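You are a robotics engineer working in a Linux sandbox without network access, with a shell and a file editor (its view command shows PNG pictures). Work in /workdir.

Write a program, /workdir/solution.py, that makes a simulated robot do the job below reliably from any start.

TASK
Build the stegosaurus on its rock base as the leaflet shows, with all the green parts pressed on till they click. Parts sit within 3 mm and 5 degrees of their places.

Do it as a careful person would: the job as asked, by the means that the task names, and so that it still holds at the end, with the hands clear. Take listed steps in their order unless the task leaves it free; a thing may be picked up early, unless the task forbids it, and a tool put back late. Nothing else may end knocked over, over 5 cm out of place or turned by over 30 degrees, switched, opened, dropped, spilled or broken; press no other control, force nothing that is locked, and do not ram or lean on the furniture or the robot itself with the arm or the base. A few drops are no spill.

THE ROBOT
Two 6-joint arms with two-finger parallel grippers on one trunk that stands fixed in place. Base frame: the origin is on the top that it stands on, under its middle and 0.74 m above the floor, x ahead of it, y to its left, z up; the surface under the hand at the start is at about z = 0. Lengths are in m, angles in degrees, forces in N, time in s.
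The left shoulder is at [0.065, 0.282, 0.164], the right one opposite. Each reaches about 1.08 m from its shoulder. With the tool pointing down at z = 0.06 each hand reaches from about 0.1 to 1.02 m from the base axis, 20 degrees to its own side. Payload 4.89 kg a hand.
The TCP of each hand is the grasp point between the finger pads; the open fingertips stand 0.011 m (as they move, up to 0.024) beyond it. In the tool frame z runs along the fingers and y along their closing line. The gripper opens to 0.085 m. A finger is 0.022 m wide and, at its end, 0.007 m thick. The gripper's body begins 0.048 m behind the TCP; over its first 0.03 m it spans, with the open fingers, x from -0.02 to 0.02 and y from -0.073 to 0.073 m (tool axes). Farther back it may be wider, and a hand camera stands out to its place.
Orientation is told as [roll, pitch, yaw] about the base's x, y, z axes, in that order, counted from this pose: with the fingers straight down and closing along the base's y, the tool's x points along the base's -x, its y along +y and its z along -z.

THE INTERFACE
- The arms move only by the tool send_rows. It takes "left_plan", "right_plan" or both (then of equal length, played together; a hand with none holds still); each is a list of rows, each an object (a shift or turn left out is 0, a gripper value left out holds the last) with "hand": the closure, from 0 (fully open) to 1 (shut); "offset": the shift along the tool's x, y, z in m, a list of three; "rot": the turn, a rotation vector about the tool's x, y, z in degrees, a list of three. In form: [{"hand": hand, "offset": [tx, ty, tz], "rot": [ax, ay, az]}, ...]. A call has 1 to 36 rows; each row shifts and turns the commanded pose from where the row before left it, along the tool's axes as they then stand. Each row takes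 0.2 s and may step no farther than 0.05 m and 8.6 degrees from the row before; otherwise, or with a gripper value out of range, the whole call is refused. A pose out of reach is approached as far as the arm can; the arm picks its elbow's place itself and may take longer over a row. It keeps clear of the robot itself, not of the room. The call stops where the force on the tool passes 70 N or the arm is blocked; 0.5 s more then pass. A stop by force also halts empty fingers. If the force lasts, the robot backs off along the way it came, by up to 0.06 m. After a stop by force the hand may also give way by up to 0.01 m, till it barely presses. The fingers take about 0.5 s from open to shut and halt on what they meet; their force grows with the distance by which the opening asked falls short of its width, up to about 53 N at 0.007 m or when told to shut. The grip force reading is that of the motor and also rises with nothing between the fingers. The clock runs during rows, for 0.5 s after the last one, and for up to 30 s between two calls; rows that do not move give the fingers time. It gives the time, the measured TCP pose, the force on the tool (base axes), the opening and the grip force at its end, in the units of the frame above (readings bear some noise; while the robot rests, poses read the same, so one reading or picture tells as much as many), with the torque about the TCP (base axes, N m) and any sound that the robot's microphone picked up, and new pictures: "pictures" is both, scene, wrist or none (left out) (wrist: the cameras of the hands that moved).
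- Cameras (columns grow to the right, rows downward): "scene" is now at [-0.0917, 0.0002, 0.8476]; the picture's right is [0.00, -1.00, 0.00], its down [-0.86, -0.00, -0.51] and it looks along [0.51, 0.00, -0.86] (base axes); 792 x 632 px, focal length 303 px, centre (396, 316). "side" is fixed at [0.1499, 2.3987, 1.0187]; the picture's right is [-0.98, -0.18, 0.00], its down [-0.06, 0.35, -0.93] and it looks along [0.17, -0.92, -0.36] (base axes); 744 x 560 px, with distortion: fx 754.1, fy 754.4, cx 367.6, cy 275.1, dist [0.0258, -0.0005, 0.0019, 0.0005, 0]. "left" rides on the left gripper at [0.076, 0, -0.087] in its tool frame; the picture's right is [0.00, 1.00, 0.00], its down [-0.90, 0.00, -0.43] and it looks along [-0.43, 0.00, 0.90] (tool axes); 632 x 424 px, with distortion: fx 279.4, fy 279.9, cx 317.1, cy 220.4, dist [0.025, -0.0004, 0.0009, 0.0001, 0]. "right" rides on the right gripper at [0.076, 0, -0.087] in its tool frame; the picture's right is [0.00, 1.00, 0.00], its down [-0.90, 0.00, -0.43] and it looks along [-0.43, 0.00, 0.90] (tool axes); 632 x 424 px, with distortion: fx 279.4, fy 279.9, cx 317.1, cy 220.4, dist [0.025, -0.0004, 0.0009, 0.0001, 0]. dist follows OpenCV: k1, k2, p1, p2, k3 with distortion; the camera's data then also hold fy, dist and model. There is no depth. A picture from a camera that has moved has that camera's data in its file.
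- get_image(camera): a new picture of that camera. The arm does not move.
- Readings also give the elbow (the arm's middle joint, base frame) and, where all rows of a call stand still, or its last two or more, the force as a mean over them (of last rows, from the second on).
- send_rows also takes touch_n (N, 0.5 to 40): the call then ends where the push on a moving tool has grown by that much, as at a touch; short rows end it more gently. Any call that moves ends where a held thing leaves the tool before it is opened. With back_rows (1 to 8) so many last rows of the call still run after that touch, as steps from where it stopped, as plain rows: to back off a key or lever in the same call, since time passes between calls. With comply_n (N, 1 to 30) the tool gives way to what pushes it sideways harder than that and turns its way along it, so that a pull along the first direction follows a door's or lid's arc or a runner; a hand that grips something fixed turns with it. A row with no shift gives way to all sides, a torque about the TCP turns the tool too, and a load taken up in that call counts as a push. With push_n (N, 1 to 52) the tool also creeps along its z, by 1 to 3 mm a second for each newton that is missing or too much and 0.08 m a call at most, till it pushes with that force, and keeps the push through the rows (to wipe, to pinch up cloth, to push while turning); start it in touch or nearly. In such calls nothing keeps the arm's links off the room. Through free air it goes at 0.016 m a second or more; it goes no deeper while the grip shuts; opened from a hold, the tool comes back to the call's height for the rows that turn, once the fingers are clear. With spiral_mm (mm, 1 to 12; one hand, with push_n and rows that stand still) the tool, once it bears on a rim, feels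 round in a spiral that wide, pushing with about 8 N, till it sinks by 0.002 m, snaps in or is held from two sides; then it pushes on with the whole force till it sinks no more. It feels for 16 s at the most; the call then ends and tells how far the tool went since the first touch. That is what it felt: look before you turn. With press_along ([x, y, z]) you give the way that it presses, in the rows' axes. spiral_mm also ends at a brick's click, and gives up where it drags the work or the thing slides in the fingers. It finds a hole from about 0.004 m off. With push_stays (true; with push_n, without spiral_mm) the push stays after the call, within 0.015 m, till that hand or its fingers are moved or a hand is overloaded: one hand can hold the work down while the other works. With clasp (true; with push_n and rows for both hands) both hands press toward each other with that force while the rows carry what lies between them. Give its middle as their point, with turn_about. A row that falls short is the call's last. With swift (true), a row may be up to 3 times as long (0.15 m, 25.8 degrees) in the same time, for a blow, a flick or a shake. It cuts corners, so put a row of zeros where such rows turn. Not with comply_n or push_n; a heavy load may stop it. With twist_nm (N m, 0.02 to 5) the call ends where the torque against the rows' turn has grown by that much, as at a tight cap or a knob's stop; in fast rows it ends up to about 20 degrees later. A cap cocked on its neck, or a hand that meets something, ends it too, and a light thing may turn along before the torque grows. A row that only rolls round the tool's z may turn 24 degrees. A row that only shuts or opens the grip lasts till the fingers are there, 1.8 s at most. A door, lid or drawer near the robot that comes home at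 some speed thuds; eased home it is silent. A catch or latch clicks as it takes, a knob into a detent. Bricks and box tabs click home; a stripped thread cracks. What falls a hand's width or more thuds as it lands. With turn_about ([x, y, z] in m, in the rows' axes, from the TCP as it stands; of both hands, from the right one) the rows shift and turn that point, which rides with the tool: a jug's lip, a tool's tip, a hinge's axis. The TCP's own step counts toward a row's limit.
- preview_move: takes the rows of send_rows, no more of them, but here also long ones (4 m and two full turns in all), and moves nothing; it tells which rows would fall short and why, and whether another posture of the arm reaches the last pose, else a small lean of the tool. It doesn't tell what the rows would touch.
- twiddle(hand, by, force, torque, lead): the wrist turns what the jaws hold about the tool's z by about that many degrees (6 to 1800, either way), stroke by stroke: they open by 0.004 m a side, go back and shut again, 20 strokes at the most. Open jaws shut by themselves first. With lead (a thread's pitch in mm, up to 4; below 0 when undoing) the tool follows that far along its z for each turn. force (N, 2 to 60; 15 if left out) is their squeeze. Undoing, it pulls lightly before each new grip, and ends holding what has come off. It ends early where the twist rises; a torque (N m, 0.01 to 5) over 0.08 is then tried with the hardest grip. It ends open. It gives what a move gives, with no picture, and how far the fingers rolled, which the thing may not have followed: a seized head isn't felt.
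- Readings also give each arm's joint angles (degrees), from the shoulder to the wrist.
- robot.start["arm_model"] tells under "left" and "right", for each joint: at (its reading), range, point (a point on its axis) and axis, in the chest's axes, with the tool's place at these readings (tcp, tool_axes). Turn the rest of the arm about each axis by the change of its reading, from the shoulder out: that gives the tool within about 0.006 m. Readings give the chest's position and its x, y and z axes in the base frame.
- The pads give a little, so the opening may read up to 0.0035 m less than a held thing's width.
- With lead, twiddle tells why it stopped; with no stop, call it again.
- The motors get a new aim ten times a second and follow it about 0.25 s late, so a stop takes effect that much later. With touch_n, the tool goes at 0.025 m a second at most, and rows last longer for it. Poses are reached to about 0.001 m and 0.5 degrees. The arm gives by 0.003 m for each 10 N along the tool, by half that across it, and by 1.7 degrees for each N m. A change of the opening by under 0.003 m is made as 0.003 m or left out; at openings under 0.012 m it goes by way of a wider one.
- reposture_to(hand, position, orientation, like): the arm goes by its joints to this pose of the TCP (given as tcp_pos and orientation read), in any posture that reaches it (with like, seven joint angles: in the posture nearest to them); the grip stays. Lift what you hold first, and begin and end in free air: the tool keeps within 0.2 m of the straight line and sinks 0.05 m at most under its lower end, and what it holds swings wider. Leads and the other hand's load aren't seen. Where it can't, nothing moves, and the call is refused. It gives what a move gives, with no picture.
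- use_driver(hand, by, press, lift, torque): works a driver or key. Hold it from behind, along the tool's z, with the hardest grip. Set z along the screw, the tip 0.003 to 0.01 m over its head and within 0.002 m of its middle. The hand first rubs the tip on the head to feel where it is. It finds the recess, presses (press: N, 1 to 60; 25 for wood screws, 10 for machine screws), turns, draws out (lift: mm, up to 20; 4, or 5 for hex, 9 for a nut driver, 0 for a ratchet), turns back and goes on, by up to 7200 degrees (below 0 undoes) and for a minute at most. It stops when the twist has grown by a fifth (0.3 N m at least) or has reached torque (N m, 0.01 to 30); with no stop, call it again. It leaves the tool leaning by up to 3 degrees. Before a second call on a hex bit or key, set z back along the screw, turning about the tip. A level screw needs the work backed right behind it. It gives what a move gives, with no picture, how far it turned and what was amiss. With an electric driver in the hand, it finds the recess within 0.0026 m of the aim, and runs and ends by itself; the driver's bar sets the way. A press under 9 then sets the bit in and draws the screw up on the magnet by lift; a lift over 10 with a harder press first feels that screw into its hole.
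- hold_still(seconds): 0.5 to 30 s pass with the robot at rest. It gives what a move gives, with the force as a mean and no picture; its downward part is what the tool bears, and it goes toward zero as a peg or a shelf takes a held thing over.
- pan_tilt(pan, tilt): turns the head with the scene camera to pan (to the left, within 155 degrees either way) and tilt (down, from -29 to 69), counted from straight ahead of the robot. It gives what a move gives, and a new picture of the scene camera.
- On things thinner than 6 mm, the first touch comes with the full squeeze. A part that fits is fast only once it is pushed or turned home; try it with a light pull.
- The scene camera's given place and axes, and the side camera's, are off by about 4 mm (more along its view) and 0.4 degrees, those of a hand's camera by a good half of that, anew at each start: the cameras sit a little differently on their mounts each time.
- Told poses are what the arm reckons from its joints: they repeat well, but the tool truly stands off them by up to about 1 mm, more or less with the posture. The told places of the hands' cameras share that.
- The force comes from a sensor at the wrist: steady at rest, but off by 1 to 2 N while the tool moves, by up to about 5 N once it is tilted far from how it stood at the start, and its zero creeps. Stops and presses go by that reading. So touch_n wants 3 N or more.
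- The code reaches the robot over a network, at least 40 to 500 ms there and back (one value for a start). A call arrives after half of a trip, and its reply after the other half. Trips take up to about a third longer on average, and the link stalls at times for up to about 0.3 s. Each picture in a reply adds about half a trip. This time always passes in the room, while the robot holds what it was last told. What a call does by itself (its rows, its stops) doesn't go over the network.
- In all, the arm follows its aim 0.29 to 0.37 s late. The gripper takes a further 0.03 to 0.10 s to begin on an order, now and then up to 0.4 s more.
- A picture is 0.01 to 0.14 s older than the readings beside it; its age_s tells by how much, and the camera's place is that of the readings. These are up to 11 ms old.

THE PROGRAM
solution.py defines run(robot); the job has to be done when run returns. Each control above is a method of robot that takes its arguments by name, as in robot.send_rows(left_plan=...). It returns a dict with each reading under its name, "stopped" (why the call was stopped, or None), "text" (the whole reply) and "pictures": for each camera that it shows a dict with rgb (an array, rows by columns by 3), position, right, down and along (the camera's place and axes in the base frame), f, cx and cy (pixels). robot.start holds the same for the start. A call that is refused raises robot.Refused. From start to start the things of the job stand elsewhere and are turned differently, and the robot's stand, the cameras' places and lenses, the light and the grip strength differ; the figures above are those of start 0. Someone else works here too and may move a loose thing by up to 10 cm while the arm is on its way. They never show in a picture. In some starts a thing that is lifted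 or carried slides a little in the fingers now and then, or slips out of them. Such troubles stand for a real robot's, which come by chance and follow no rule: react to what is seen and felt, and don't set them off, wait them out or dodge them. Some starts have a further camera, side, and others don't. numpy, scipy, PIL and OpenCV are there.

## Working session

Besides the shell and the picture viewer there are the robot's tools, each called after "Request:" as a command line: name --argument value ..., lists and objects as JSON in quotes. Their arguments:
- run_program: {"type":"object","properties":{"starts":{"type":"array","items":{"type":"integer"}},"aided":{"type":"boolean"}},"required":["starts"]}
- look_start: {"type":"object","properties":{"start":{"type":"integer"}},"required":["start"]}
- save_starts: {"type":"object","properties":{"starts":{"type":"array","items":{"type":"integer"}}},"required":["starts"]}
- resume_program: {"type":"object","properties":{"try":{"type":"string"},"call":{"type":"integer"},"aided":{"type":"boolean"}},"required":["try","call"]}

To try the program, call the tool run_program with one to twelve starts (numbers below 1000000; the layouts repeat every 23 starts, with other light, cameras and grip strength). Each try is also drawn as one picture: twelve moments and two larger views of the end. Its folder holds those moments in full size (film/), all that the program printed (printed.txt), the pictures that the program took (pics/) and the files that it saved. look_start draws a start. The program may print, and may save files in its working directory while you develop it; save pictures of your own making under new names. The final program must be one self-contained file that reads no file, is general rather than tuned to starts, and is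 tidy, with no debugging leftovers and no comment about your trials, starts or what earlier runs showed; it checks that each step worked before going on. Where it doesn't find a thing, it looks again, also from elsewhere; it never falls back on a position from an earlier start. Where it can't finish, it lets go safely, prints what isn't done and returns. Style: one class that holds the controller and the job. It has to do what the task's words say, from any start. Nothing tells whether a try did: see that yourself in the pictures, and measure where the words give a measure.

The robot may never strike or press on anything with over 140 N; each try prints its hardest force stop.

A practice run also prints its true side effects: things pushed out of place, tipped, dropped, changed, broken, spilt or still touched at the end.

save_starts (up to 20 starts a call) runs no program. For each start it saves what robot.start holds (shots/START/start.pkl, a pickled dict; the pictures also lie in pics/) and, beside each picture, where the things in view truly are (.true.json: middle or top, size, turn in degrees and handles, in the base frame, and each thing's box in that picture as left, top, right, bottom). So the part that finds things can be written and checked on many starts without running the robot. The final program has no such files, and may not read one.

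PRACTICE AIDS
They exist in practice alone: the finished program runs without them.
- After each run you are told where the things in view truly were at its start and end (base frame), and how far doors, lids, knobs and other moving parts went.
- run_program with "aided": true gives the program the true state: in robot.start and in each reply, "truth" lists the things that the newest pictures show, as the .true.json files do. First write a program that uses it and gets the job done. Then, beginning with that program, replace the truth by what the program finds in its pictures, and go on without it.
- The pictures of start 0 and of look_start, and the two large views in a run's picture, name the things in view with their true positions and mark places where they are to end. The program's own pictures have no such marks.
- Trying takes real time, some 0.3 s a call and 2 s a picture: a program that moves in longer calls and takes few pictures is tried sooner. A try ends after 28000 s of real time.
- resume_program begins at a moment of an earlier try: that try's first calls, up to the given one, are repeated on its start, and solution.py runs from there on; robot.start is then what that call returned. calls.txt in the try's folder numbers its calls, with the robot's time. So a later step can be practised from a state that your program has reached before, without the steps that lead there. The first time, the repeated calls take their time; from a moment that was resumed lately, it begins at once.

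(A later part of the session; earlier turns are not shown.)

```bash
cd /workdir && sed -n 1,520p dev/core.py
```

```text
"""Builds the stegosaurus kit on its rock base. Lengths are in mm and angles in degrees."""
from itertools import product
from types import SimpleNamespace as Record

import cv2
import numpy as np
from numpy.linalg import inv, norm
from scipy.spatial import ConvexHull
from scipy.spatial.transform import Rotation


# ---------------------------------------------------------------- frames

def frame(x=0.0, y=0.0, z=0.0, roll=0.0, pitch=0.0, yaw=0.0):
    pose = np.eye(4)
    pose[:3, :3] = Rotation.from_euler("xyz", [roll, pitch, yaw], degrees=True).as_matrix()
    pose[:3, 3] = x, y, z
    return pose


def unframe(pose):
    return np.r_[pose[:3, 3], Rotation.from_matrix(pose[:3, :3]).as_euler("xyz", degrees=True)]


def apply(pose, points):
    return np.asarray(points, float) @ pose[:3, :3].T + pose[:3, 3]


def unit(vectors):
    return vectors / (norm(vectors, axis=-1, keepdims=True) + 1e-12)


def wrap(angle, period=360):
    return (angle + period / 2) % period - period / 2


def upright(pose):
    x, y, z, _, _, yaw = unframe(pose)
    return frame(x, y, z, yaw=yaw)


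DOWN = np.diag([-1.0, 1.0, -1.0, 1.0])  # the tool's axes at orientation zero


# ---------------------------------------------------------------- the kit

def mirrored(*points):
    """The points (x, half width, z) on both sides of the middle plane."""
    return np.array([(x, side * y, z) for x, y, z in points for side in (1, -1)], float)


def block(x, y, length, width, low, high):
    return mirrored(*[(end * length / 2, width / 2, z) for end in (1, -1) for z in (low, high)]) + (x, y, 0)


def slot(x, y, length, width, z, slope=0.0):
    return np.array([(x + a * length / 2, y + b * width / 2, z + a * slope * length / 2)
                     for a, b in ((1, 1), (1, -1), (-1, -1), (-1, 1))])


def level(outline, z):
    return np.c_[outline, np.full(len(outline), z)]


def faces(solids):
    """The bounding planes of convex solids, padded to one array."""
    sets = [np.unique(ConvexHull(solid).equations.round(6), axis=0) for solid in solids]
    most = max(map(len, sets))
    return np.array([np.vstack([planes] + [planes[:1]] * (most - len(planes))) for planes in sets])


def outside(planes, points):
    """How far the nearest of the points lies outside convex solids."""
    return (np.tensordot(points, planes[..., :3], (1, 2)) + planes[..., 3]).max(2).min()


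def shape(solids, slots=(), **facts):
    """A thing made of convex solids, with sample points along its edges and round its slots."""
    corners = np.vstack(solids)
    edges = [(a, b, True) for rim in slots for a, b in zip(rim, np.roll(rim, 1, axis=0))]
    for solid in solids:
        hull = ConvexHull(solid)
        for face, (triangle, neighbours) in enumerate(zip(hull.simplices, hull.neighbors)):
            for k, other in enumerate(neighbours):
                if other > face and hull.equations[face, :3] @ hull.equations[other, :3] < 0.9995:
                    edges.append((solid[triangle[k - 1]], solid[triangle[k - 2]], False))
    samples = {}
    for a, b, is_rim in edges:
        length = norm(b - a)
        count = int(max(1, (length - 1.6) / (0.9 + length / 60)))
        margin = min(0.8 / length, 0.4)
        for t in margin + (1 - 2 * margin) * (np.arange(count) + 0.5) / count:
            point = a + t * (b - a)
            samples[tuple(point.round(2))] = (*point, *unit(b - a), is_rim)
    samples = np.array(list(samples.values()))
    middle = (corners.min(0) + corners.max(0)) / 2
    return Record(solids=solids, corners=corners, planes=faces(solids), points=samples[:, :3],
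                  along=samples[:, 3:6], rim=samples[:, 6] > 0, middle=middle,
                  radius=norm(corners - middle, axis=1).max(), **facts)


def leg(*sections):
    rings = [mirrored(*[(end * x, y, z) for end in (1, -1) for x, y in ((a, b / 2), (0.55 * a, b))])
             for a, b, z in sections]
    circle = np.array([(np.cos(a), np.sin(a)) for a in np.radians(np.arange(0, 360, 30))])
    pin = np.vstack([level(3.1 * circle, 35.9), level(3.1 * circle, 42), level(2.1 * circle, 43)])
    return shape([np.vstack(pair) for pair in zip(rings, rings[1:])] + [pin], colour="green", period=180,
                 grip=Record(x=0, tip=21, turn=90, width=2 * sections[3][0]))


def plate(colour, tab, half, waist, height):
    blade = mirrored(*[(end * x, y, z) for end in (1, -1)
                       for x, y, z in ((tab, 2.5, 10.4), (half, 2.5, waist), (1.5, 1.5, height))])
    return shape([blade, block(0, 0, 2 * tab, 5, 0, 10.41)], colour=colour, period=180,
                 grip=Record(x=0, tip=14, turn=180, width=5))


def spike():
    prong = np.array([(side * x, y, z) for side in (1, -1) for x, y, z in (
        (2.5, -2, 10), (2.5, 4, 10), (2.5, 4.7, 20.7), (2.5, 10.7, 20.7), (1, 15, 36.4), (1, 17, 36.4))])
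    return shape([block(0, 0, 5, 8, 0, 10.01), prong, prong * (1, -1, 1)], colour=None, period=180,
                 grip=Record(x=0, tip=13, turn=90, width=5))


BOARD = frame(roll=-30.5)  # the leaflet leans back on its stand
ROCK = np.array([(-97.8, 27.9), (-46.6, 54), (65.1, 52.2), (104.2, 23.3),
                 (100.5, -32.5), (55.8, -57.7), (-79.1, -55.9), (-102.5, -18.7)])
KIT = {
    "base": shape(
        [np.vstack([level(ROCK, 14), level(1.08 * ROCK, 6), level(1.08 * ROCK, 0)])]
        + [block(x, side * y, length, 6, 13, 20) for x, y, length in ((-45, 13.5, 8), (45, 19, 14))
           for side in (1, -1)],
        [slot(0, -46, 44.5, 5.5, 14)], outline=level(ROCK, 14), period=360),
    "rack": shape([block(0, 0, 270, 100, 0, 10.2)], outline=slot(0, 0, 270, 100, 10.2), period=180),
    "leaflet": shape([apply(BOARD, block(0, 1.5, 420, 3, 0, 297))],
                     outline=apply(BOARD, [(-210, 0, 0), (210, 0, 0), (210, 0, 297), (-210, 0, 297)]), period=360),
    "thin leg": leg((11, 8.5, 0), (11, 8.5, 10), (9, 7.5, 16), (11, 8.5, 29), (9, 8.5, 36)),
    "thick leg": leg((13, 10, 0), (13, 10, 10), (11, 9, 16), (17, 10, 29), (15, 10, 36)),
    "belly": shape(
        [mirrored((-86, 15, 24), (-50, 22, 24), (0, 27, 24), (50, 24, 24), (86, 16, 24), (-86, 14, 15),
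                  (86, 16, 15), (-52, 25.5, 11), (55, 29, 12), (-66, 12, 0), (-53, 22, 0), (54, 27.7, 0),
                  (68, 15, 0))]
        + [block(x, 0, length, 12, 23, 30) for x, length in ((-71, 8), (0, 30), (71, 14))],
        colour="cream", period=360, grip=Record(x=0, tip=8, turn=0, width=56)),
    "back": shape(
        [mirrored(*[(end * x, y, z) for end in (1, -1) for x, y, z in (
            (55, 20, 0), (55, 18, 12), (55, 7, 27), (20, 26, 0), (22, 24, 17), (18, 7, 37))])],
        [slot(-38, 0, 13.5, 5.5, 31.6, 0.27), slot(0, 0, 16.5, 5.5, 37), slot(38, 0, 13.5, 5.5, 31.6, -0.27)],
        colour="green", period=180, grip=Record(x=0, tip=3, turn=0, width=51)),
    "neck": shape(
        [mirrored((14.5, 19, 0), (14.5, 18, 12), (14.5, 7, 27), (-62, 11, 0), (-62, 11, 10), (-62, 6, 17)),
         block(-72.4, 0, 22.8, 18, 0, 4.7), block(-73, 0, 6, 9, 4, 11)],
        [slot(-40, 0, 8.5, 5.5, 19.9, 0.13), slot(-12, 0, 10.5, 5.5, 23.5, 0.13)],
        colour="green", period=360, grip=Record(x=-9, tip=3, turn=0, width=35)),
    "tail": shape(
        [mirrored((-14.5, 19, 0), (-14.5, 18, 12), (-14.5, 7, 27), (112.2, 9.8, 0), (112.2, 9.9, 7),
                  (112.2, 6.8, 15.5), (142, 3, 0), (142, 3, 4), (142, 2, 7))],
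        [slot(x, 0, length, width, 25.7 - 0.091 * x, -0.091)
         for x, length, width in ((16, 10.5, 5.5), (46, 8.5, 5.5), (76, 5.5, 8.5), (104, 5.5, 8.5))],
        colour="green", period=360, grip=Record(x=9, tip=3, turn=180, width=35)),
    "head": shape(
        [mirrored((-34, 5, 0), (-37, 4, 5), (-32, 4, 11), (-12, 12, 0), (-11, 12.2, 12), (-12, 6, 20),
                  (9.5, 11, 0), (9.5, 11, 12), (6, 6, 20))],
        colour="green", period=360, grip=Record(x=-5, tip=3, turn=0, width=24)),
    "red plate": plate("red", 8, 18, 26.4, 48.4),
    "orange plate": plate("orange", 6.5, 15, 23.4, 41.4),
    "yellow plate": plate("yellow", 5, 12, 20.4, 34.4),
    "pink plate": plate("pink", 4, 9.5, 18.3, 29.3),
    "spike": spike(),
    "plaque": shape([block(0, 0, 44, 5, 0, 8.31), block(0, 0, 52, 5, 8.3, 24.2)], colour=None, period=180,
                    grip=Record(x=0, tip=11, turn=0, width=5)),
}
RACK_SLOTS = [frame(x, y, 5) for x in (-100, -50, 0, 50, 100) for y in (30, -30)]

# Hue (the angle of log red/green and log blue/green), its tolerance, and the least strength.
COLOURS = {"green": (-138, 25, 0.2), "cream": (-75, 15, 0.13), "red": (2, 10, 0.3),
           "orange": (-36, 18, 0.3), "yellow": (-78, 15, 0.35), "pink": (24, 12, 0.18)}


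# ---------------------------------------------------------------- the hand

STROKE = 85.0


def reach(opening):
    """How far the fingertips stand beyond the TCP."""
    return np.interp(opening, [0, 8, 17, 34, 42, 51, 68, 85], [24, 24.3, 24.1, 23.3, 22, 20.7, 16.8, 10.8])


CAMERA = block(70, 0, 60, 60, -120, -68)


def gripper(opening):
    """Convex solids that enclose the gripper, in the tool's frame."""
    tip, pad = reach(opening), opening / 2
    finger = [block(0, pad + 3.7, 23.6, 8.5, tip - 39, tip + 0.8),
              np.vstack([block(0, pad + 7, 16, 4, tip - 9, tip - 8), block(0, pad + 18, 20, 28, tip - 50, tip - 46)]),
              np.vstack([block(0, pad + 12, 30, 28, tip - 56, tip - 38), block(0, 22, 42, 40, -90, -70),
                         block(0, pad + 28, 30, 16, tip - 62, tip - 48)])]
    return finger + [solid * (1, -1, 1) for solid in finger] + [block(0, 0, 80, 80, -140, -62)]


def arm_spheres(start, hand, goal):
    """Spheres (x, y, z, radius) that cover an arm with its tool at a pose."""
    model, chest = start["arm_model"][hand], 1000 * np.array(start["chest position"])
    joints = [(1000 * np.array(point) + chest, np.array(axis))
              for point, axis in zip(model["point"], model["axis"]) if any(axis)]
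    rest = frame(*1000 * np.array(model["tcp"]) + chest)
    rest[:3, :3] = np.transpose(model["tool_axes"])
    angles = np.zeros(len(joints))
    for _ in range(40):
        chain, points, axes = np.eye(4), [], []
        for (point, axis), angle in zip(joints, angles):
            points.append(apply(chain, point))
            axes.append(chain[:3, :3] @ axis)
            turn = np.eye(4)
            turn[:3, :3] = Rotation.from_rotvec(axis * angle).as_matrix()
            chain = chain @ frame(*point) @ turn @ frame(*-point)
        tool, points, axes = chain @ rest, np.array(points), np.array(axes)
        error = np.r_[(goal - tool)[:3, 3], 300 * Rotation.from_matrix((goal @ inv(tool))[:3, :3]).as_rotvec()]
        if norm(error) < 1:
            break
        jacobian = np.c_[np.cross(axes, tool[:3, 3] - points), 300 * axes]
        change = np.linalg.solve(jacobian @ jacobian.T + 100 * np.eye(len(joints)), jacobian @ error)
        angles += change * min(1, 0.4 / abs(change).max())
    elbow = points[2] + axes[1] * ((points[1] - points[2]) @ axes[1])
    links = [(points[0], points[1], 62), (points[1], elbow, 50), (points[2], points[3], 45),
             (points[3], points[4], 45), (points[4], points[5], 45), (points[5], apply(tool, (0, 0, -60)), 45)]
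    return np.vstack([np.linspace([*a, radius], [*b, radius], 15) for a, b, radius in links])


def leaflet_gap(pose, spheres):
    local = apply(inv(pose @ BOARD), spheres[:, :3])
    return (norm(local - local.clip([-210, 0, 0], [210, 3, 297]), axis=1) - spheres[:, 3]).min()


# ---------------------------------------------------------------- pictures

def camera_pose(picture):
    left, _, right = np.linalg.svd(np.c_[picture["right"], picture["down"], picture["along"]])
    pose = np.eye(4)
    pose[:3, :3], pose[:3, 3] = left @ right, 1000 * np.asarray(picture["position"])
    return pose


def project(view, points):
    """Pixels of points in the camera's frame."""
    x, y = points[..., 0] / points[..., 2], points[..., 1] / points[..., 2]
    k1, k2, p1, p2 = view.dist[:4]
    r = np.minimum(x * x + y * y, 4)
    gain = 1 + k1 * r + k2 * r * r
    bent = np.stack([x * gain + 2 * p1 * x * y + p2 * (r + 2 * x * x),
                     y * gain + 2 * p2 * x * y + p1 * (r + 2 * y * y)], -1)
    return bent * view.focal + view.centre


def pixels(view, points):
    return project(view, apply(inv(view.camera), points))


def point_at(view, pixel, z):
    """The point at height z that a pixel shows."""
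    ray = np.r_[(pixel - view.centre) / view.focal, 1]
    for _ in range(4):
        ray[:2] += (pixel - project(view, ray)) / view.focal
    ray, eye = view.camera[:3, :3] @ ray, view.camera[:3, 3]
    return eye + ray * (z - eye[2]) / ray[2]


def sample(image, where):
    return cv2.remap(image, where.astype(np.float32), None, cv2.INTER_CUBIC)


def cast(planes, eye, rays):
    """The distance along each ray to the nearest solid, and the normal of the face that it meets."""
    slant = np.tensordot(rays, planes[..., :3], (1, 2))
    t = -(planes[..., :3] @ eye + planes[..., 3]) / np.where(abs(slant) < 1e-12, 1e-12, slant)
    entries = np.where(slant < 0, t, -np.inf)
    enter, leave = entries.max(2), np.where(slant >= 0, t, np.inf).min(2)
    enter = np.where((enter < leave) & (enter > 0), enter, np.inf)
    each, solid = np.arange(len(rays)), enter.argmin(1)
    return enter[each, solid], planes[solid, entries[each, solid].argmax(1), :3]


def visible_edges(view, kind, pose, blockers):
    """Which of a thing's edge samples show as clean edges in a view, and which of those are outlines."""
    model = KIT[kind]
    local = apply(inv(view.camera) @ pose, model.points)
    at = project(view, local)
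    size = np.array(view.image.shape[1::-1])
    index = np.flatnonzero((local[:, 2] > 20) & (at > 8).all(1) & (at < size - 8).all(1))
    eye = apply(inv(pose), view.camera[:3, 3])
    rays, distance = unit(model.points[index] - eye), norm(model.points[index] - eye, axis=1)
    across = np.cross(rays, model.along[index])
    good, across = norm(across, axis=1) > 0.3, unit(across)
    (depth_a, normal_a), (depth_b, normal_b) = (cast(model.planes, eye, rays + s * 2e-4 * across) for s in (1, -1))
    near, far = np.minimum(depth_a, depth_b), np.maximum(depth_a, depth_b)
    outline = np.isinf(far)
    good &= abs(near - distance) < np.where(outline, 1.5, 0.5)
    good &= (far > near + 1) | ((normal_a * normal_b).sum(1) < 0.95) | model.rim[index]
    for side, depth, normal in ((1, depth_a, normal_a), (-1, depth_b, normal_b)):
        depth_beside, normal_beside = cast(model.planes, eye, rays + side * 0.007 * across)
        good &= (np.isinf(depth) == np.isinf(depth_beside)) & (outline | ((normal * normal_beside).sum(1) > 0.8))
    for planes, place in blockers:
        into = inv(place) @ pose
        for side in (1, -1):
            beside = (rays[good] + side * 0.008 * across[good]) @ into[:3, :3].T
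            good[good] = cast(planes, apply(into, eye), beside)[0] > distance[good] - 1
    return index[good], (outline | model.rim[index])[good]


def find_edges(view, at, along, radius):
    """The colour edge across each expected one: its place, its normal and a weight."""
    normal = along @ [[0, 1], [-1, 0]]
    steps = np.arange(-radius - 1, radius + 1.01, 0.25)
    line = at[:, None] + normal[:, None] * steps[:, None]
    profile = sum(sample(view.image, line + k * along[:, None]) for k in (-1, 0, 1)) / 3
    slope, steps = norm(profile[:, 4:] - profile[:, :-4], axis=2), steps[2:-2]
    peak = (slope[:, 1:-1] >= slope[:, :-2]) & (slope[:, 1:-1] > slope[:, 2:])
    merit = peak * np.sqrt(slope[:, 1:-1]) * np.exp(-(steps[1:-1] / radius) ** 2)
    best, each = merit.argmax(1) + 1, np.arange(len(at))
    before, top, after = (slope[each, best + k] for k in (-1, 0, 1))
    offset = steps[best] + np.clip(0.125 * (before - after) / np.minimum(before - 2 * top + after, -1e-6), -0.2, 0.2)
    return at + normal * offset[:, None], normal, np.clip((top - 2.5) / 12, 0, 1) * (merit.max(1) > 0)


def colour_mask(view, colour):
    hue, tolerance, least = COLOURS[colour]
    red, green, blue = np.moveaxis(np.log(view.image / view.grey + 0.1), 2, 0)
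    seen = np.degrees(np.arctan2(blue - green, red - green))
    return ((abs(wrap(seen - hue)) < tolerance) & (np.hypot(red - green, blue - green) > least)).astype(np.uint8)


def silhouette(view, solids, pose, corner=(0, 0), size=None):
    mask = np.zeros(size or view.image.shape[:2], np.uint8)
    for solid in solids:
        outline = cv2.convexHull(((pixels(view, apply(pose, solid)) - corner) * 16).astype(np.int32))
        cv2.fillConvexPoly(mask, outline, 255, cv2.LINE_8, 4)
    return mask > 0


def match_blob(view, blob, corner, kind):
    """The pose of a standing part whose silhouette covers a blob best, and their overlap."""
    model = KIT[kind]
    centre = np.argwhere(blob).mean(0)[::-1] + corner
    aim = point_at(view, centre, model.middle[2])

    def attempt(yaw):
        pose = frame(*aim, yaw=yaw) @ frame(*-model.middle)
        drawn = silhouette(view, model.solids, pose, corner, blob.shape)
        if drawn.any():
            seen = point_at(view, np.argwhere(drawn).mean(0)[::-1] + corner, model.middle[2])
            pose[:2, 3] += (aim - seen)[:2]
            drawn = silhouette(view, model.solids, pose, corner, blob.shape)
        return (drawn & blob).sum() / (drawn | blob).sum(), yaw, pose, drawn.sum()

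    if not 0.5 < attempt(0)[3] / blob.sum() < 2.2:
        return None, 0.0
    coarse = max((attempt(yaw) for yaw in range(0, model.period, 12)), key=lambda result: result[0])
    best = max((attempt(coarse[1] + turn) for turn in range(-8, 9, 2)), key=lambda result: result[0])
    return best[2], best[0]


def standing_parts(view):
    """(kind, pose, overlap) of the green parts and the belly that a view shows standing on the table."""
    found = []
    for colour in ("green", "cream"):
        mask = cv2.morphologyEx(colour_mask(view, colour), cv2.MORPH_OPEN, np.ones((3, 3), np.uint8))
        for contour in cv2.findContours(mask, cv2.RETR_EXTERNAL, cv2.CHAIN_APPROX_NONE)[0]:
            x, y, width, height = cv2.boundingRect(contour)
            if cv2.contourArea(contour) < 40 or min(x, y) < 2 or x + width > mask.shape[1] - 2:
                continue
            margin = max(width, height) // 2
            corner = np.array([x - margin, y - margin])
            blob = np.zeros((height + 2 * margin, width + 2 * margin), np.uint8)
            blob = cv2.drawContours(blob, [contour - corner], 0, 1, -1) > 0
            matches = [(kind, *match_blob(view, blob, corner, kind))
                       for kind in KIT if getattr(KIT[kind], "colour", None) == colour]
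            best = max(matches, key=lambda match: match[2])
            if best[2] > 0.68:
                found.append(best)
    return found


def find_outline(views, kind, xs, ys, yaws):
    """The pose on a grid at which a large thing's outline lies best on the pictures' edges."""
    outline = KIT[kind].outline
    spans = [(a, b, int(norm(b - a) / 30) + 3) for a, b in zip(outline, np.roll(outline, 1, axis=0))]
    points = np.array([a + (b - a) * (k + 0.5) / count for a, b, count in spans for k in range(count)])
    along = np.array([unit(b - a) for a, b, count in spans for _ in range(count)])
    grid = np.stack(np.meshgrid(xs, ys, [0]), -1).reshape(-1, 1, 3)
    scores = np.zeros((len(yaws), len(grid)))
    for view in views:
        image = np.log(cv2.GaussianBlur(view.image, (0, 0), 1.0) + 15)
        field = (((cv2.Sobel(image, -1, 1, 0) + 1j * cv2.Sobel(image, -1, 0, 1)) / 8) ** 2).mean(2)
        field = field / (abs(field) + 0.012 ** 2)
        field = np.dstack([field.real, field.imag]).astype(np.float32)
        for score, yaw in zip(scores, yaws):
            turn = frame(yaw=yaw)
            spots = grid + apply(turn, points)
            at = pixels(view, spots)
            heading = -(unit(pixels(view, spots + apply(turn, along)) - at) @ [1, 1j]) ** 2
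            seen = sample(field, at)
            score += (seen[..., 0] * heading.real + seen[..., 1] * heading.imag).mean(1)
    turn, spot = np.unravel_index(scores.argmax(), scores.shape)
    return frame(*grid[spot, 0], yaw=yaws[turn])


def middle(thing):
    return apply(thing.pose, KIT[thing.kind].middle)


# ---------------------------------------------------------------- the job

def step(name, kind, hand, parent, x, y, z, depth, aid=None):
    return Record(name=name, kind=kind, hand=hand, parent=parent, seat=frame(x, y, z), depth=depth, aid=aid)


# The leaflet's steps: what goes where on what, how deep it sinks in, and how the other hand keeps the
# model from tipping meanwhile (by pressing on its back with so many newtons, or by holding its head).
STEPS = [
    step("plaque", "plaque", "left", "base", 0, -46, 6, 8),
    step("first front leg", "thin leg", "right", "base", -45, -13.5, 14, 6),
    step("second front leg", "thin leg", "right", "base", -45, 13.5, 14, 6),
    step("first hind leg", "thick leg", "right", "base", 45, -19, 14, 6),
    step("second hind leg", "thick leg", "right", "base", 45, 19, 14, 6),
    step("belly", "belly", "right", "base", 0, 0, 50, 7),
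    step("back", "back", "right", "belly", 0, 0, 24, 6),
    step("neck", "neck", "right", "belly", -71, 0, 24, 6, 25),
    step("tail", "tail", "left", "belly", 71, 0, 24, 6, 25),
    step("head", "head", "right", "neck", -73, 0, 5, 6, 50),
    step("front orange plate", "orange plate", "left", "back", -38, 0, 23, 10, "head"),
    step("red plate", "red plate", "left", "back", 0, 0, 27, 10, "head"),
    step("hind orange plate", "orange plate", "left", "back", 38, 0, 23, 10, "head"),
    step("pink neck plate", "pink plate", "left", "neck", -40, 0, 10, 10, "head"),
    step("yellow neck plate", "yellow plate", "left", "neck", -12, 0, 14, 10, "head"),
    step("yellow tail plate", "yellow plate", "left", "tail", 16, 0, 14, 10, "head"),
    step("pink tail plate", "pink plate", "left", "tail", 46, 0, 11.5, 10, "head"),
    step("inner spike", "spike", "left", "tail", 76, 0, 9, 10, "head"),
    step("outer spike", "spike", "left", "tail", 104, 0, 6.5, 10, "head"),
]
SIDE = {"left": 1, "right": -1}
OTHER = {"left": "right", "right": "left"}
HIGH = 320.0  # the height of the TCP for looking over the table and for waiting
LOOKOUTS = ((470, 240), (570, 300), (420, 380), (560, 120), (600, 440))  # ahead, and to the hand's own side
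AREAS = {"base": ((360, 660), (-230, 150)), "rack": ((380, 680), (80, 480))}
SEEN = 0.5  # the share of a thing's edges that must be found where its pose puts them

# How far a pose may be off, along and about a thing's axes, before it is fitted to pictures.
ON_TABLE = (5, 5, 0.5, 0.2, 0.2, 8)
ON_MODEL = (1.5, 1.5, 0.8, 0.3, 0.3, 1.5)
IN_HAND = (1.5, 1.5, 0.5, 1.5, 1.5, 2)
MOUNT = (3, 3, 3, 0.4, 0.4, 0.4)


class Builder:
    """The controller of both arms, and the job. A step that goes wrong raises RuntimeError."""

    def __init__(self, robot):
        self.robot = robot
        self.start = self.reply = robot.start
        self.mount = {hand: inv(self.tool(hand)) @ camera_pose(robot.start["pictures"][hand]) for hand in SIDE}
        self.mount_error = {hand: np.eye(4) for hand in SIDE}
        self.tint = {}
        self.loose = []
        self.built = {}
        self.rack = self.leaflet = None
        self.held = {hand: None for hand in SIDE}
        self.aid = {hand: None for hand in SIDE}
        self.clicked = False

    def things(self):
        return [*self.loose, *self.built.values(), *([self.rack] if self.rack else [])]

    def forget(self, part):
        self.loose = [thing for thing in self.loose if thing is not part]

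    # ------------------------------------------------------------ moving

    def tool(self, hand):
        return frame(*1000 * np.array(self.reply[hand + "_tcp_pos"]), *self.reply[hand + "_orientation"]) @ DOWN

    def opening(self, hand):
        return 1000 * self.reply[hand + "_opening"]

    def send(self, hand, rows, **options):
        """Plays rows; returns whether they were ended by the touch or the fit that they felt for."""
        for first in range(0, len(rows), 36):
            chunk = {k: v for k, v in options.items() if k != "pictures" or first + 36 >= len(rows)}
            self.reply = self.robot.send_rows(**{hand + "_plan": rows[first:first + 36]}, **chunk)
            self.clicked |= "snap" in self.reply["text"]
            if "out of reach" in self.reply["text"]:
                raise RuntimeError(f"the {hand} hand fell short")
            if self.reply["stopped"]:
                if "touch_n" in options or "spiral_mm" in options:
                    return True
                raise RuntimeError(self.reply["stopped"])
        return False

    def rows(self, hand, goals, stride=45.0, swing=8.4):
        """Rows along straight lines through the goals, turning the way that the wrist allows."""
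        here, rows = unframe(self.tool(hand) @ DOWN), []
        free_yaw = here[5] - SIDE[hand] * self.reply[hand + "_joint angles"][-1]
        for goal in goals:
            there = unframe(goal @ DOWN)
            there[5] = free_yaw + wrap(there[5] - free_yaw)
            way = there - here
            if abs(way).max() < 0.01:
                continue
            count = int(max(norm(way[:3]) / stride, abs(way[3:]).sum() / swing)) + 1
            poses = [frame(*here + way * k / count) @ DOWN for k in range(count + 1)]
            for before, after in zip(poses, poses[1:]):
                change = inv(before) @ after
                rows.append({"offset": (change[:3, 3] / 1000).tolist(),
                             "rot": Rotation.from_matrix(change[:3, :3]).as_rotvec(degrees=True).tolist()})
            here = there
        return rows

    def reaches(self, hand, *goals):
        reply = self.robot.preview_move(**{hand + "_plan": self.rows(hand, goals, 150, 35) or [{}]})
```

```bash
cd /workdir && sed -n 520,840p dev/core.py
```

```text
        reply = self.robot.preview_move(**{hand + "_plan": self.rows(hand, goals, 150, 35) or [{}]})
        return "short" not in reply["text"]

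    def move(self, hand, *goals, opening=None, stride=45.0, still=0, **options):
        if len(goals) > 1 and not self.reaches(hand, *goals):
            raise RuntimeError(f"a place is out of the {hand} hand's reach")
        rows = self.rows(hand, goals, stride) + [{} for _ in range(still)] or [{}]
        if opening is not None:
            rows[0]["hand"] = float(np.clip(1 - opening / STROKE, 0, 1))
        return self.send(hand, rows, **options)

    def grip(self, hand, opening):
        self.move(hand, opening=opening, still=2)

    def rise(self, hand, height, **options):
        self.move(hand, frame(z=height) @ self.tool(hand), stride=12, **options)

    def push(self, hand, force, seconds, **options):
        """Presses straight down, however the tool leans."""
        down = (-self.tool(hand)[2, :3]).tolist()
        self.send(hand, [{} for _ in range(round(5 * seconds))], push_n=force, press_along=down, **options)

    def flying_height(self, hand, *poses):
        """The least height of the TCP at which the hand and its load clear what stands along a path."""
        load = self.held[hand]
        hanging = np.array([(0, 0, 25.0)]) if load is None else apply(load.pose, KIT[load.kind].corners)
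        below = max(-(hanging @ pose[2, :3]).min() for pose in poses)
        path = np.vstack([np.linspace(a[:2, 3], b[:2, 3], 12) for a, b in zip(poses, poses[1:])])
        top = 56.0
        for thing in self.things():
            points = apply(thing.pose, KIT[thing.kind].points[::4])
            near = norm(points[:, None, :2] - path, axis=2).min(1) < max(60, norm(hanging[:, :2], axis=1).max() + 25)
            top = points[near, 2].max(initial=top)
        return top + below + 12

    def route(self, hand, goal):
        """The way to a pose: up, round the leaflet, over all else that stands, and down."""
        here = self.tool(hand)
        front = apply(self.leaflet.pose, KIT["leaflet"].corners)[:, 0].max() + 70
        path = [here, goal]
        if norm((goal - here)[:2, 3]) > 90:
            path[1:1] = [frame(max(0, front - pose[0, 3])) @ pose for pose in path]
        height = self.flying_height(hand, *path)
        heights = np.maximum(height, [here[2, 3]] * (len(path) // 2) + [goal[2, 3]] * (len(path) // 2))
        return [frame(z=z - pose[2, 3]) @ pose for z, pose in zip(heights, path)] + [goal]

    def clearance(self, tool, opening, *ignored):
        """The gap between the hand at a pose and the things around it."""
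        planes = faces(gripper(opening) + [CAMERA])
        return min(outside(planes, apply(inv(tool) @ thing.pose, KIT[thing.kind].points))
                   for thing in self.things() + [self.leaflet] if all(thing is not other for other in ignored))

    def park(self, hand):
        goal = frame(500, SIDE[hand] * 330, HIGH) @ DOWN
        if norm((goal - self.tool(hand))[:3, 3]) > 10:
            self.move(hand, *self.route(hand, goal))

    # ------------------------------------------------------------ seeing

    def view_of(self, name):
        picture = self.reply["pictures"][name]
        image = cv2.GaussianBlur(picture["rgb"].astype(np.float32), (0, 0), 0.6)
        if name not in self.tint:
            self.tint[name] = np.median(((image + 4) / (image[..., 1:2] + 4)).reshape(-1, 3), axis=0)
        view = Record(hand=name, image=image, grey=self.tint[name] * np.median(image[:260, :, 1] + 4),
                      camera=camera_pose(picture), focal=np.array([picture["f"], picture.get("fy", picture["f"])]),
                      centre=np.array([picture["cx"], picture["cy"]]) - 0.5,
                      dist=picture.get("dist", np.zeros(5)))
        if name in SIDE:
            view.tool = self.tool(name)
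            view.told = view.tool @ self.mount[name]
            view.camera = view.told @ self.mount_error[name]
            view.gripper = faces(gripper(self.opening(name)))
        return view

    def look(self, hand, *goals, opening=None):
        self.move(hand, *goals, opening=opening, still=2, pictures="wrist")
        return self.view_of(hand)

    def survey(self, hand, x, y):
        goal = frame(x, SIDE[hand] * y, HIGH, pitch=15) @ DOWN
        return self.look(hand, *self.route(hand, goal), opening=None if self.held[hand] else STROKE)

    def blockers(self, view, thing, pose):
        """What may hide a thing from a view."""
        found = [(view.gripper, view.tool)]
        load = self.held[view.hand]
        if load is not None and load is not thing:
            found.append((KIT[load.kind].planes, view.tool @ load.pose))
        eye, target = view.camera[:3, 3], apply(pose, KIT[thing.kind].middle)
        sight = eye + (target - eye) * np.linspace(0, 1, 12)[:, None]
        for other in self.things():
            model = KIT[other.kind]
            if other is not thing and norm(sight - middle(other), axis=1).min() < model.radius + KIT[thing.kind].radius:
                found.append((model.planes, other.pose))
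        return found

    def fit(self, thing, views, spread, radii=(5, 3, 2), calibrate=False):
        """Moves a thing's pose onto the edges in the views; returns the share of its edges that were found."""
        model, hand = KIT[thing.kind], views[0].hand
        carriers = [view.tool if thing is self.held[hand] else np.eye(4) for view in views]
        trust = 1 / np.r_[spread, MOUNT if calibrate else np.full(6, 1e-4)] ** 2
        prior = thing.pose, np.eye(4) if calibrate else self.mount_error[hand]
        for radius in radii:
            matches = []
            for view, carrier in zip(views, carriers):
                view.camera = view.told @ self.mount_error[hand]
                pose = carrier @ thing.pose
                index, outline = visible_edges(view, thing.kind, pose, self.blockers(view, thing, pose))
                if len(index):
                    points = model.points[index]
                    at = pixels(view, apply(pose, points))
                    along = unit(pixels(view, apply(pose, points + 0.1 * model.along[index])) - at)
                    worth = np.where(outline, 1.0, 0.3)
                    matches.append((view, carrier, points, worth, *find_edges(view, at, along, radius)))
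            if not matches:
                return 0.0
            for _ in range(3):
                matrix = np.diag(trust)
                pull = trust * np.r_[unframe(inv(prior[0]) @ thing.pose),
                                     unframe(inv(prior[1]) @ self.mount_error[hand])]
                found = expected = 0.0
                for view, carrier, points, worth, edges, normals, weights in matches:
                    to_camera = inv(view.told @ self.mount_error[hand]) @ carrier @ thing.pose
                    local = apply(to_camera, points)
                    miss = ((project(view, local) - edges) * normals).sum(1)
                    slope = view.focal * normals / local[:, 2:]
                    slope = np.c_[slope, -(slope * local[:, :2]).sum(1) / local[:, 2]]
                    own = slope @ to_camera[:3, :3]
                    jacobian = np.c_[own, np.radians(np.cross(points, own)),
                                     -slope, -np.radians(np.cross(local, slope))]
                    weight = worth * weights / (1 + (miss / (0.2 * radius)) ** 2) / 0.6 ** 2
                    matrix = matrix + jacobian.T @ (jacobian * weight[:, None])
                    pull = pull + jacobian.T @ (weight * miss)
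                    found += (worth * np.exp(-(miss / 0.8) ** 2) * (weights > 0.15)).sum()
                    expected += worth.sum()
                change = -np.linalg.solve(matrix, pull)
                thing.pose = thing.pose @ frame(*change[:6])
                if calibrate:
                    self.mount_error[hand] = self.mount_error[hand] @ frame(*change[6:])
        return found / max(expected, 10)

    def agreement(self, thing, view):
        """The share of a thing's edges that a view shows at about its pose."""
        pose = thing.pose
        share = self.fit(thing, [view], (0.3, 0.3, 0.3, 0.2, 0.2, 0.3), (2,))
        thing.pose = pose
        return share

    def fit_either_way(self, thing, views, spread, radii):
        """As fit, for a thing that looks much the same from both ends."""
        model = KIT[thing.kind]
        results = []
        for pose in (thing.pose, thing.pose @ frame(2 * model.middle[0], yaw=180)):
            thing.pose = pose
            results.append((self.fit(thing, views, spread, radii), thing.pose))
        share, thing.pose = max(results, key=lambda result: result[0])
        return share

    def fit_leg(self, leg, views):
        """As fit, for a leg whose kind and turn are not known yet."""
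        x, y = leg.pose[:2, 3]
        results = []
        for leg.kind in ("thin leg", "thick leg"):
            for yaw in range(0, 180, 20):
                leg.pose = frame(x, y, yaw=yaw)
                results.append((self.fit(leg, views, (2, 2, 0.3, 0.2, 0.2, 8), (4, 2)), leg.kind, leg.pose))
        share, leg.kind, leg.pose = max(results, key=lambda result: result[0])
        return share

    def take_stock(self, view):
        """Notes the loose parts that a view shows standing on the table."""
        covered = np.any([silhouette(view, KIT[thing.kind].solids, thing.pose) for thing in self.built.values()], 0)
        for kind, pose, _ in standing_parts(view):
            part = Record(kind=kind, pose=pose)
            column, row = pixels(view, middle(part)).astype(int).clip(0, np.array(covered.shape[::-1]) - 1)
            if covered[row, column]:
                continue
            known = [thing for thing in self.loose if norm(middle(thing) - middle(part)) < 22]
            part.range = norm(middle(part) - view.camera[:3, 3])
            if any(thing.range < part.range and norm(middle(thing) - middle(part)) < 6 for thing in known):
                continue
            for thing in known:
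                self.forget(thing)
            if "leg" in kind:
                part.share = self.fit_leg(part, [view])
            else:
                part.share = self.fit_either_way(part, [view], ON_TABLE, (5, 3, 2))
            self.loose.append(part)

    def locate(self, hand, thing, view=None):
        """Finds the base or the rack afresh, from high up."""
        xs, ys = (np.arange(*limits, 5) for limits in AREAS[thing.kind])
        for lookout in LOOKOUTS:
            view = view or self.survey(hand, *lookout)
            thing.pose = find_outline([view], thing.kind, xs, ys, range(0, KIT[thing.kind].period, 4))
            if thing.kind == "base":
                self.follow(thing)
            if self.fit(thing, [view], ON_TABLE) > 0.4:
                return
            view = None
        raise RuntimeError(f"the {thing.kind} is not to be seen")

    def follow(self, part):
        """Moves all that is built along with one part whose pose has been measured."""
        x, y, _, _, _, yaw = unframe(upright(part.pose) @ inv(part.place))
        for other in self.built.values():
            if other is not part:
                other.pose = frame(x, y, yaw=yaw) @ other.place

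    def measure_model(self, name, views):
        """Fits a part of the model to the views; returns whether it was found about where it was."""
        part = self.built[name]
        before = part.pose
        if self.fit(part, views, ON_MODEL, (8, 4, 2)) < SEEN:
            part.pose = before
            return False
        self.follow(part)
        return True

    def find_model(self, hand):
        self.locate(hand, self.built["base"])
        self.follow(self.built["base"])

    # ------------------------------------------------------------ getting ready

    def prepare(self):
        views = [self.view_of("scene")]
        self.leaflet = Record(kind="leaflet", pose=find_outline(
            views, "leaflet", np.arange(200, 400, 5), np.arange(-200, 200, 8), range(70, 112, 2)))
        views += [self.survey(hand, *LOOKOUTS[0]) for hand in SIDE]
        x, y, _, _, _, yaw = unframe(self.leaflet.pose)
        self.leaflet.pose = self.leaflet.home = find_outline(
            views, "leaflet", x + np.arange(-12, 13, 2), y + np.arange(-90, 91, 3), yaw + np.arange(-3, 3.1, 0.5))
        self.rack = Record(kind="rack", pose=np.eye(4))
        self.built["base"] = Record(kind="base", pose=np.eye(4), place=np.eye(4))
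        self.locate("left", self.rack, views[1])
        self.locate("right", self.built["base"], views[2])
        for view in views[1:] + [self.survey("right", *LOOKOUTS[1])]:
            self.take_stock(view)
        self.make_room()
        for hand in ("right", "left"):
            self.park(OTHER[hand])
            self.calibrate(hand)

    def calibrate(self, hand):
        """Finds how the hand's camera truly sits, from views all round the base."""
        base = self.built["base"]
        for _ in range(3):
            x, y = base.pose[:2, 3]
            views = [self.look(hand, *self.route(hand, frame(x, y, 110, yaw=SIDE[hand] * 100) @ DOWN))]
            if self.fit_either_way(base, views, ON_TABLE, (10, 6, 3, 2)) > SEEN:
                for yaw, pitch in ((35, -12), (-30, 12), (-90, -12), (-145, 0)):
                    views.append(self.look(hand, frame(x, y, 75, pitch=pitch, yaw=SIDE[hand] * yaw) @ DOWN))
                    self.fit(base, views, ON_TABLE, (7, 4, 2), calibrate=True)
                if all(self.agreement(base, view) > SEEN for view in views):
                    return
            self.mount_error[hand] = np.eye(4)
            self.find_model(hand)
        raise RuntimeError(f"the {hand} camera could not be calibrated")

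    def working_poses(self):
        """(hand, pose) for the places that the job takes the hands to."""
        base = self.built["base"].pose
        spots = [("left" if part.kind == "tail" else "right", *middle(part)[:2], 27) for part in self.loose]
        spots += [("left", *(self.rack.pose @ place)[:2, 3], 40) for place in RACK_SLOTS]
        for side in (1, -1):
            spots += [("right", *apply(base, (x, side * 40, z))) for x, z in ((45, 55), (-45, 55), (-144, 100))]
            spots += [("left", *apply(base, (x, side * 46, z))) for x, z in ((0, 45), (-111, 120), (175, 110))]
        return [(hand, frame(x, y, z) @ DOWN) for hand, x, y, z in spots]

    def make_room(self):
        """Slides the leaflet's stand aside if it is in the way of an arm."""
        spheres = np.vstack([arm_spheres(self.start, hand, pose) for hand, pose in self.working_poses()])
        home = self.leaflet.home
        if leaflet_gap(home, spheres) > 15:
            return
        points = np.vstack([apply(thing.pose, KIT[thing.kind].points) for thing in self.things()])
        options = []
        for along in range(-160, 161, 10):
            for back in (0, 15, -15, 30, -30):
                shift = np.array([along, back, 0])
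                swept = faces([np.vstack([block(0, 90, 420, 180, -1, 60) + end for end in (0, shift)])])
                room = min(leaflet_gap(home @ frame(*shift), spheres), 2 * outside(swept, apply(inv(home), points)))
                options.append((min(room, 25) - 0.03 * norm(shift) - 0.05 * abs(back), along, back))
        _, along, back = max(options)
        self.slide_leaflet(home @ frame(along, back))

    def slide_leaflet(self, goal):
        """Takes the leaflet by its top edge and slides it, with its stand, to a pose."""
        hand = "left" if self.leaflet.home[1, 3] < 0 else "right"
        side = SIDE[hand]
        for each in SIDE:
            self.park(each)
        for along, lean in ((110, 30), (150, 30), (110, 45), (180, 20), (180, 40)):
            grip = BOARD @ frame(side * along, 1.5, 300, pitch=side * lean) @ frame(yaw=90 - 90 * side) @ DOWN
            first, last = self.leaflet.pose @ grip, goal @ grip
            before, after = first @ frame(z=-70), last @ frame(z=-70)
            ahead = frame(420 - before[0, 3], z=30) @ before
            if self.reaches(hand, ahead, before, first, last, after):
                break
        else:
            raise RuntimeError("the leaflet is out of reach")
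        self.move(hand, ahead, before, opening=60)
        if self.move(hand, first, stride=10, touch_n=5):
            self.move(hand, before, ahead)
            raise RuntimeError("the leaflet's edge is not where it was seen")
        self.grip(hand, 0)
        self.move(hand, last, stride=6)
        self.leaflet.pose = goal
        self.grip(hand, 60)
        self.move(hand, after, frame(420 - after[0, 3], z=30) @ after)
        self.park(hand)

    # ------------------------------------------------------------ taking a part

    def find_on_table(self, hand, kind):
        """A standing part of a kind, and a view of it from close by."""
        for lookout in (None, *LOOKOUTS):
            if lookout:
                self.take_stock(self.survey(hand, *lookout))
```

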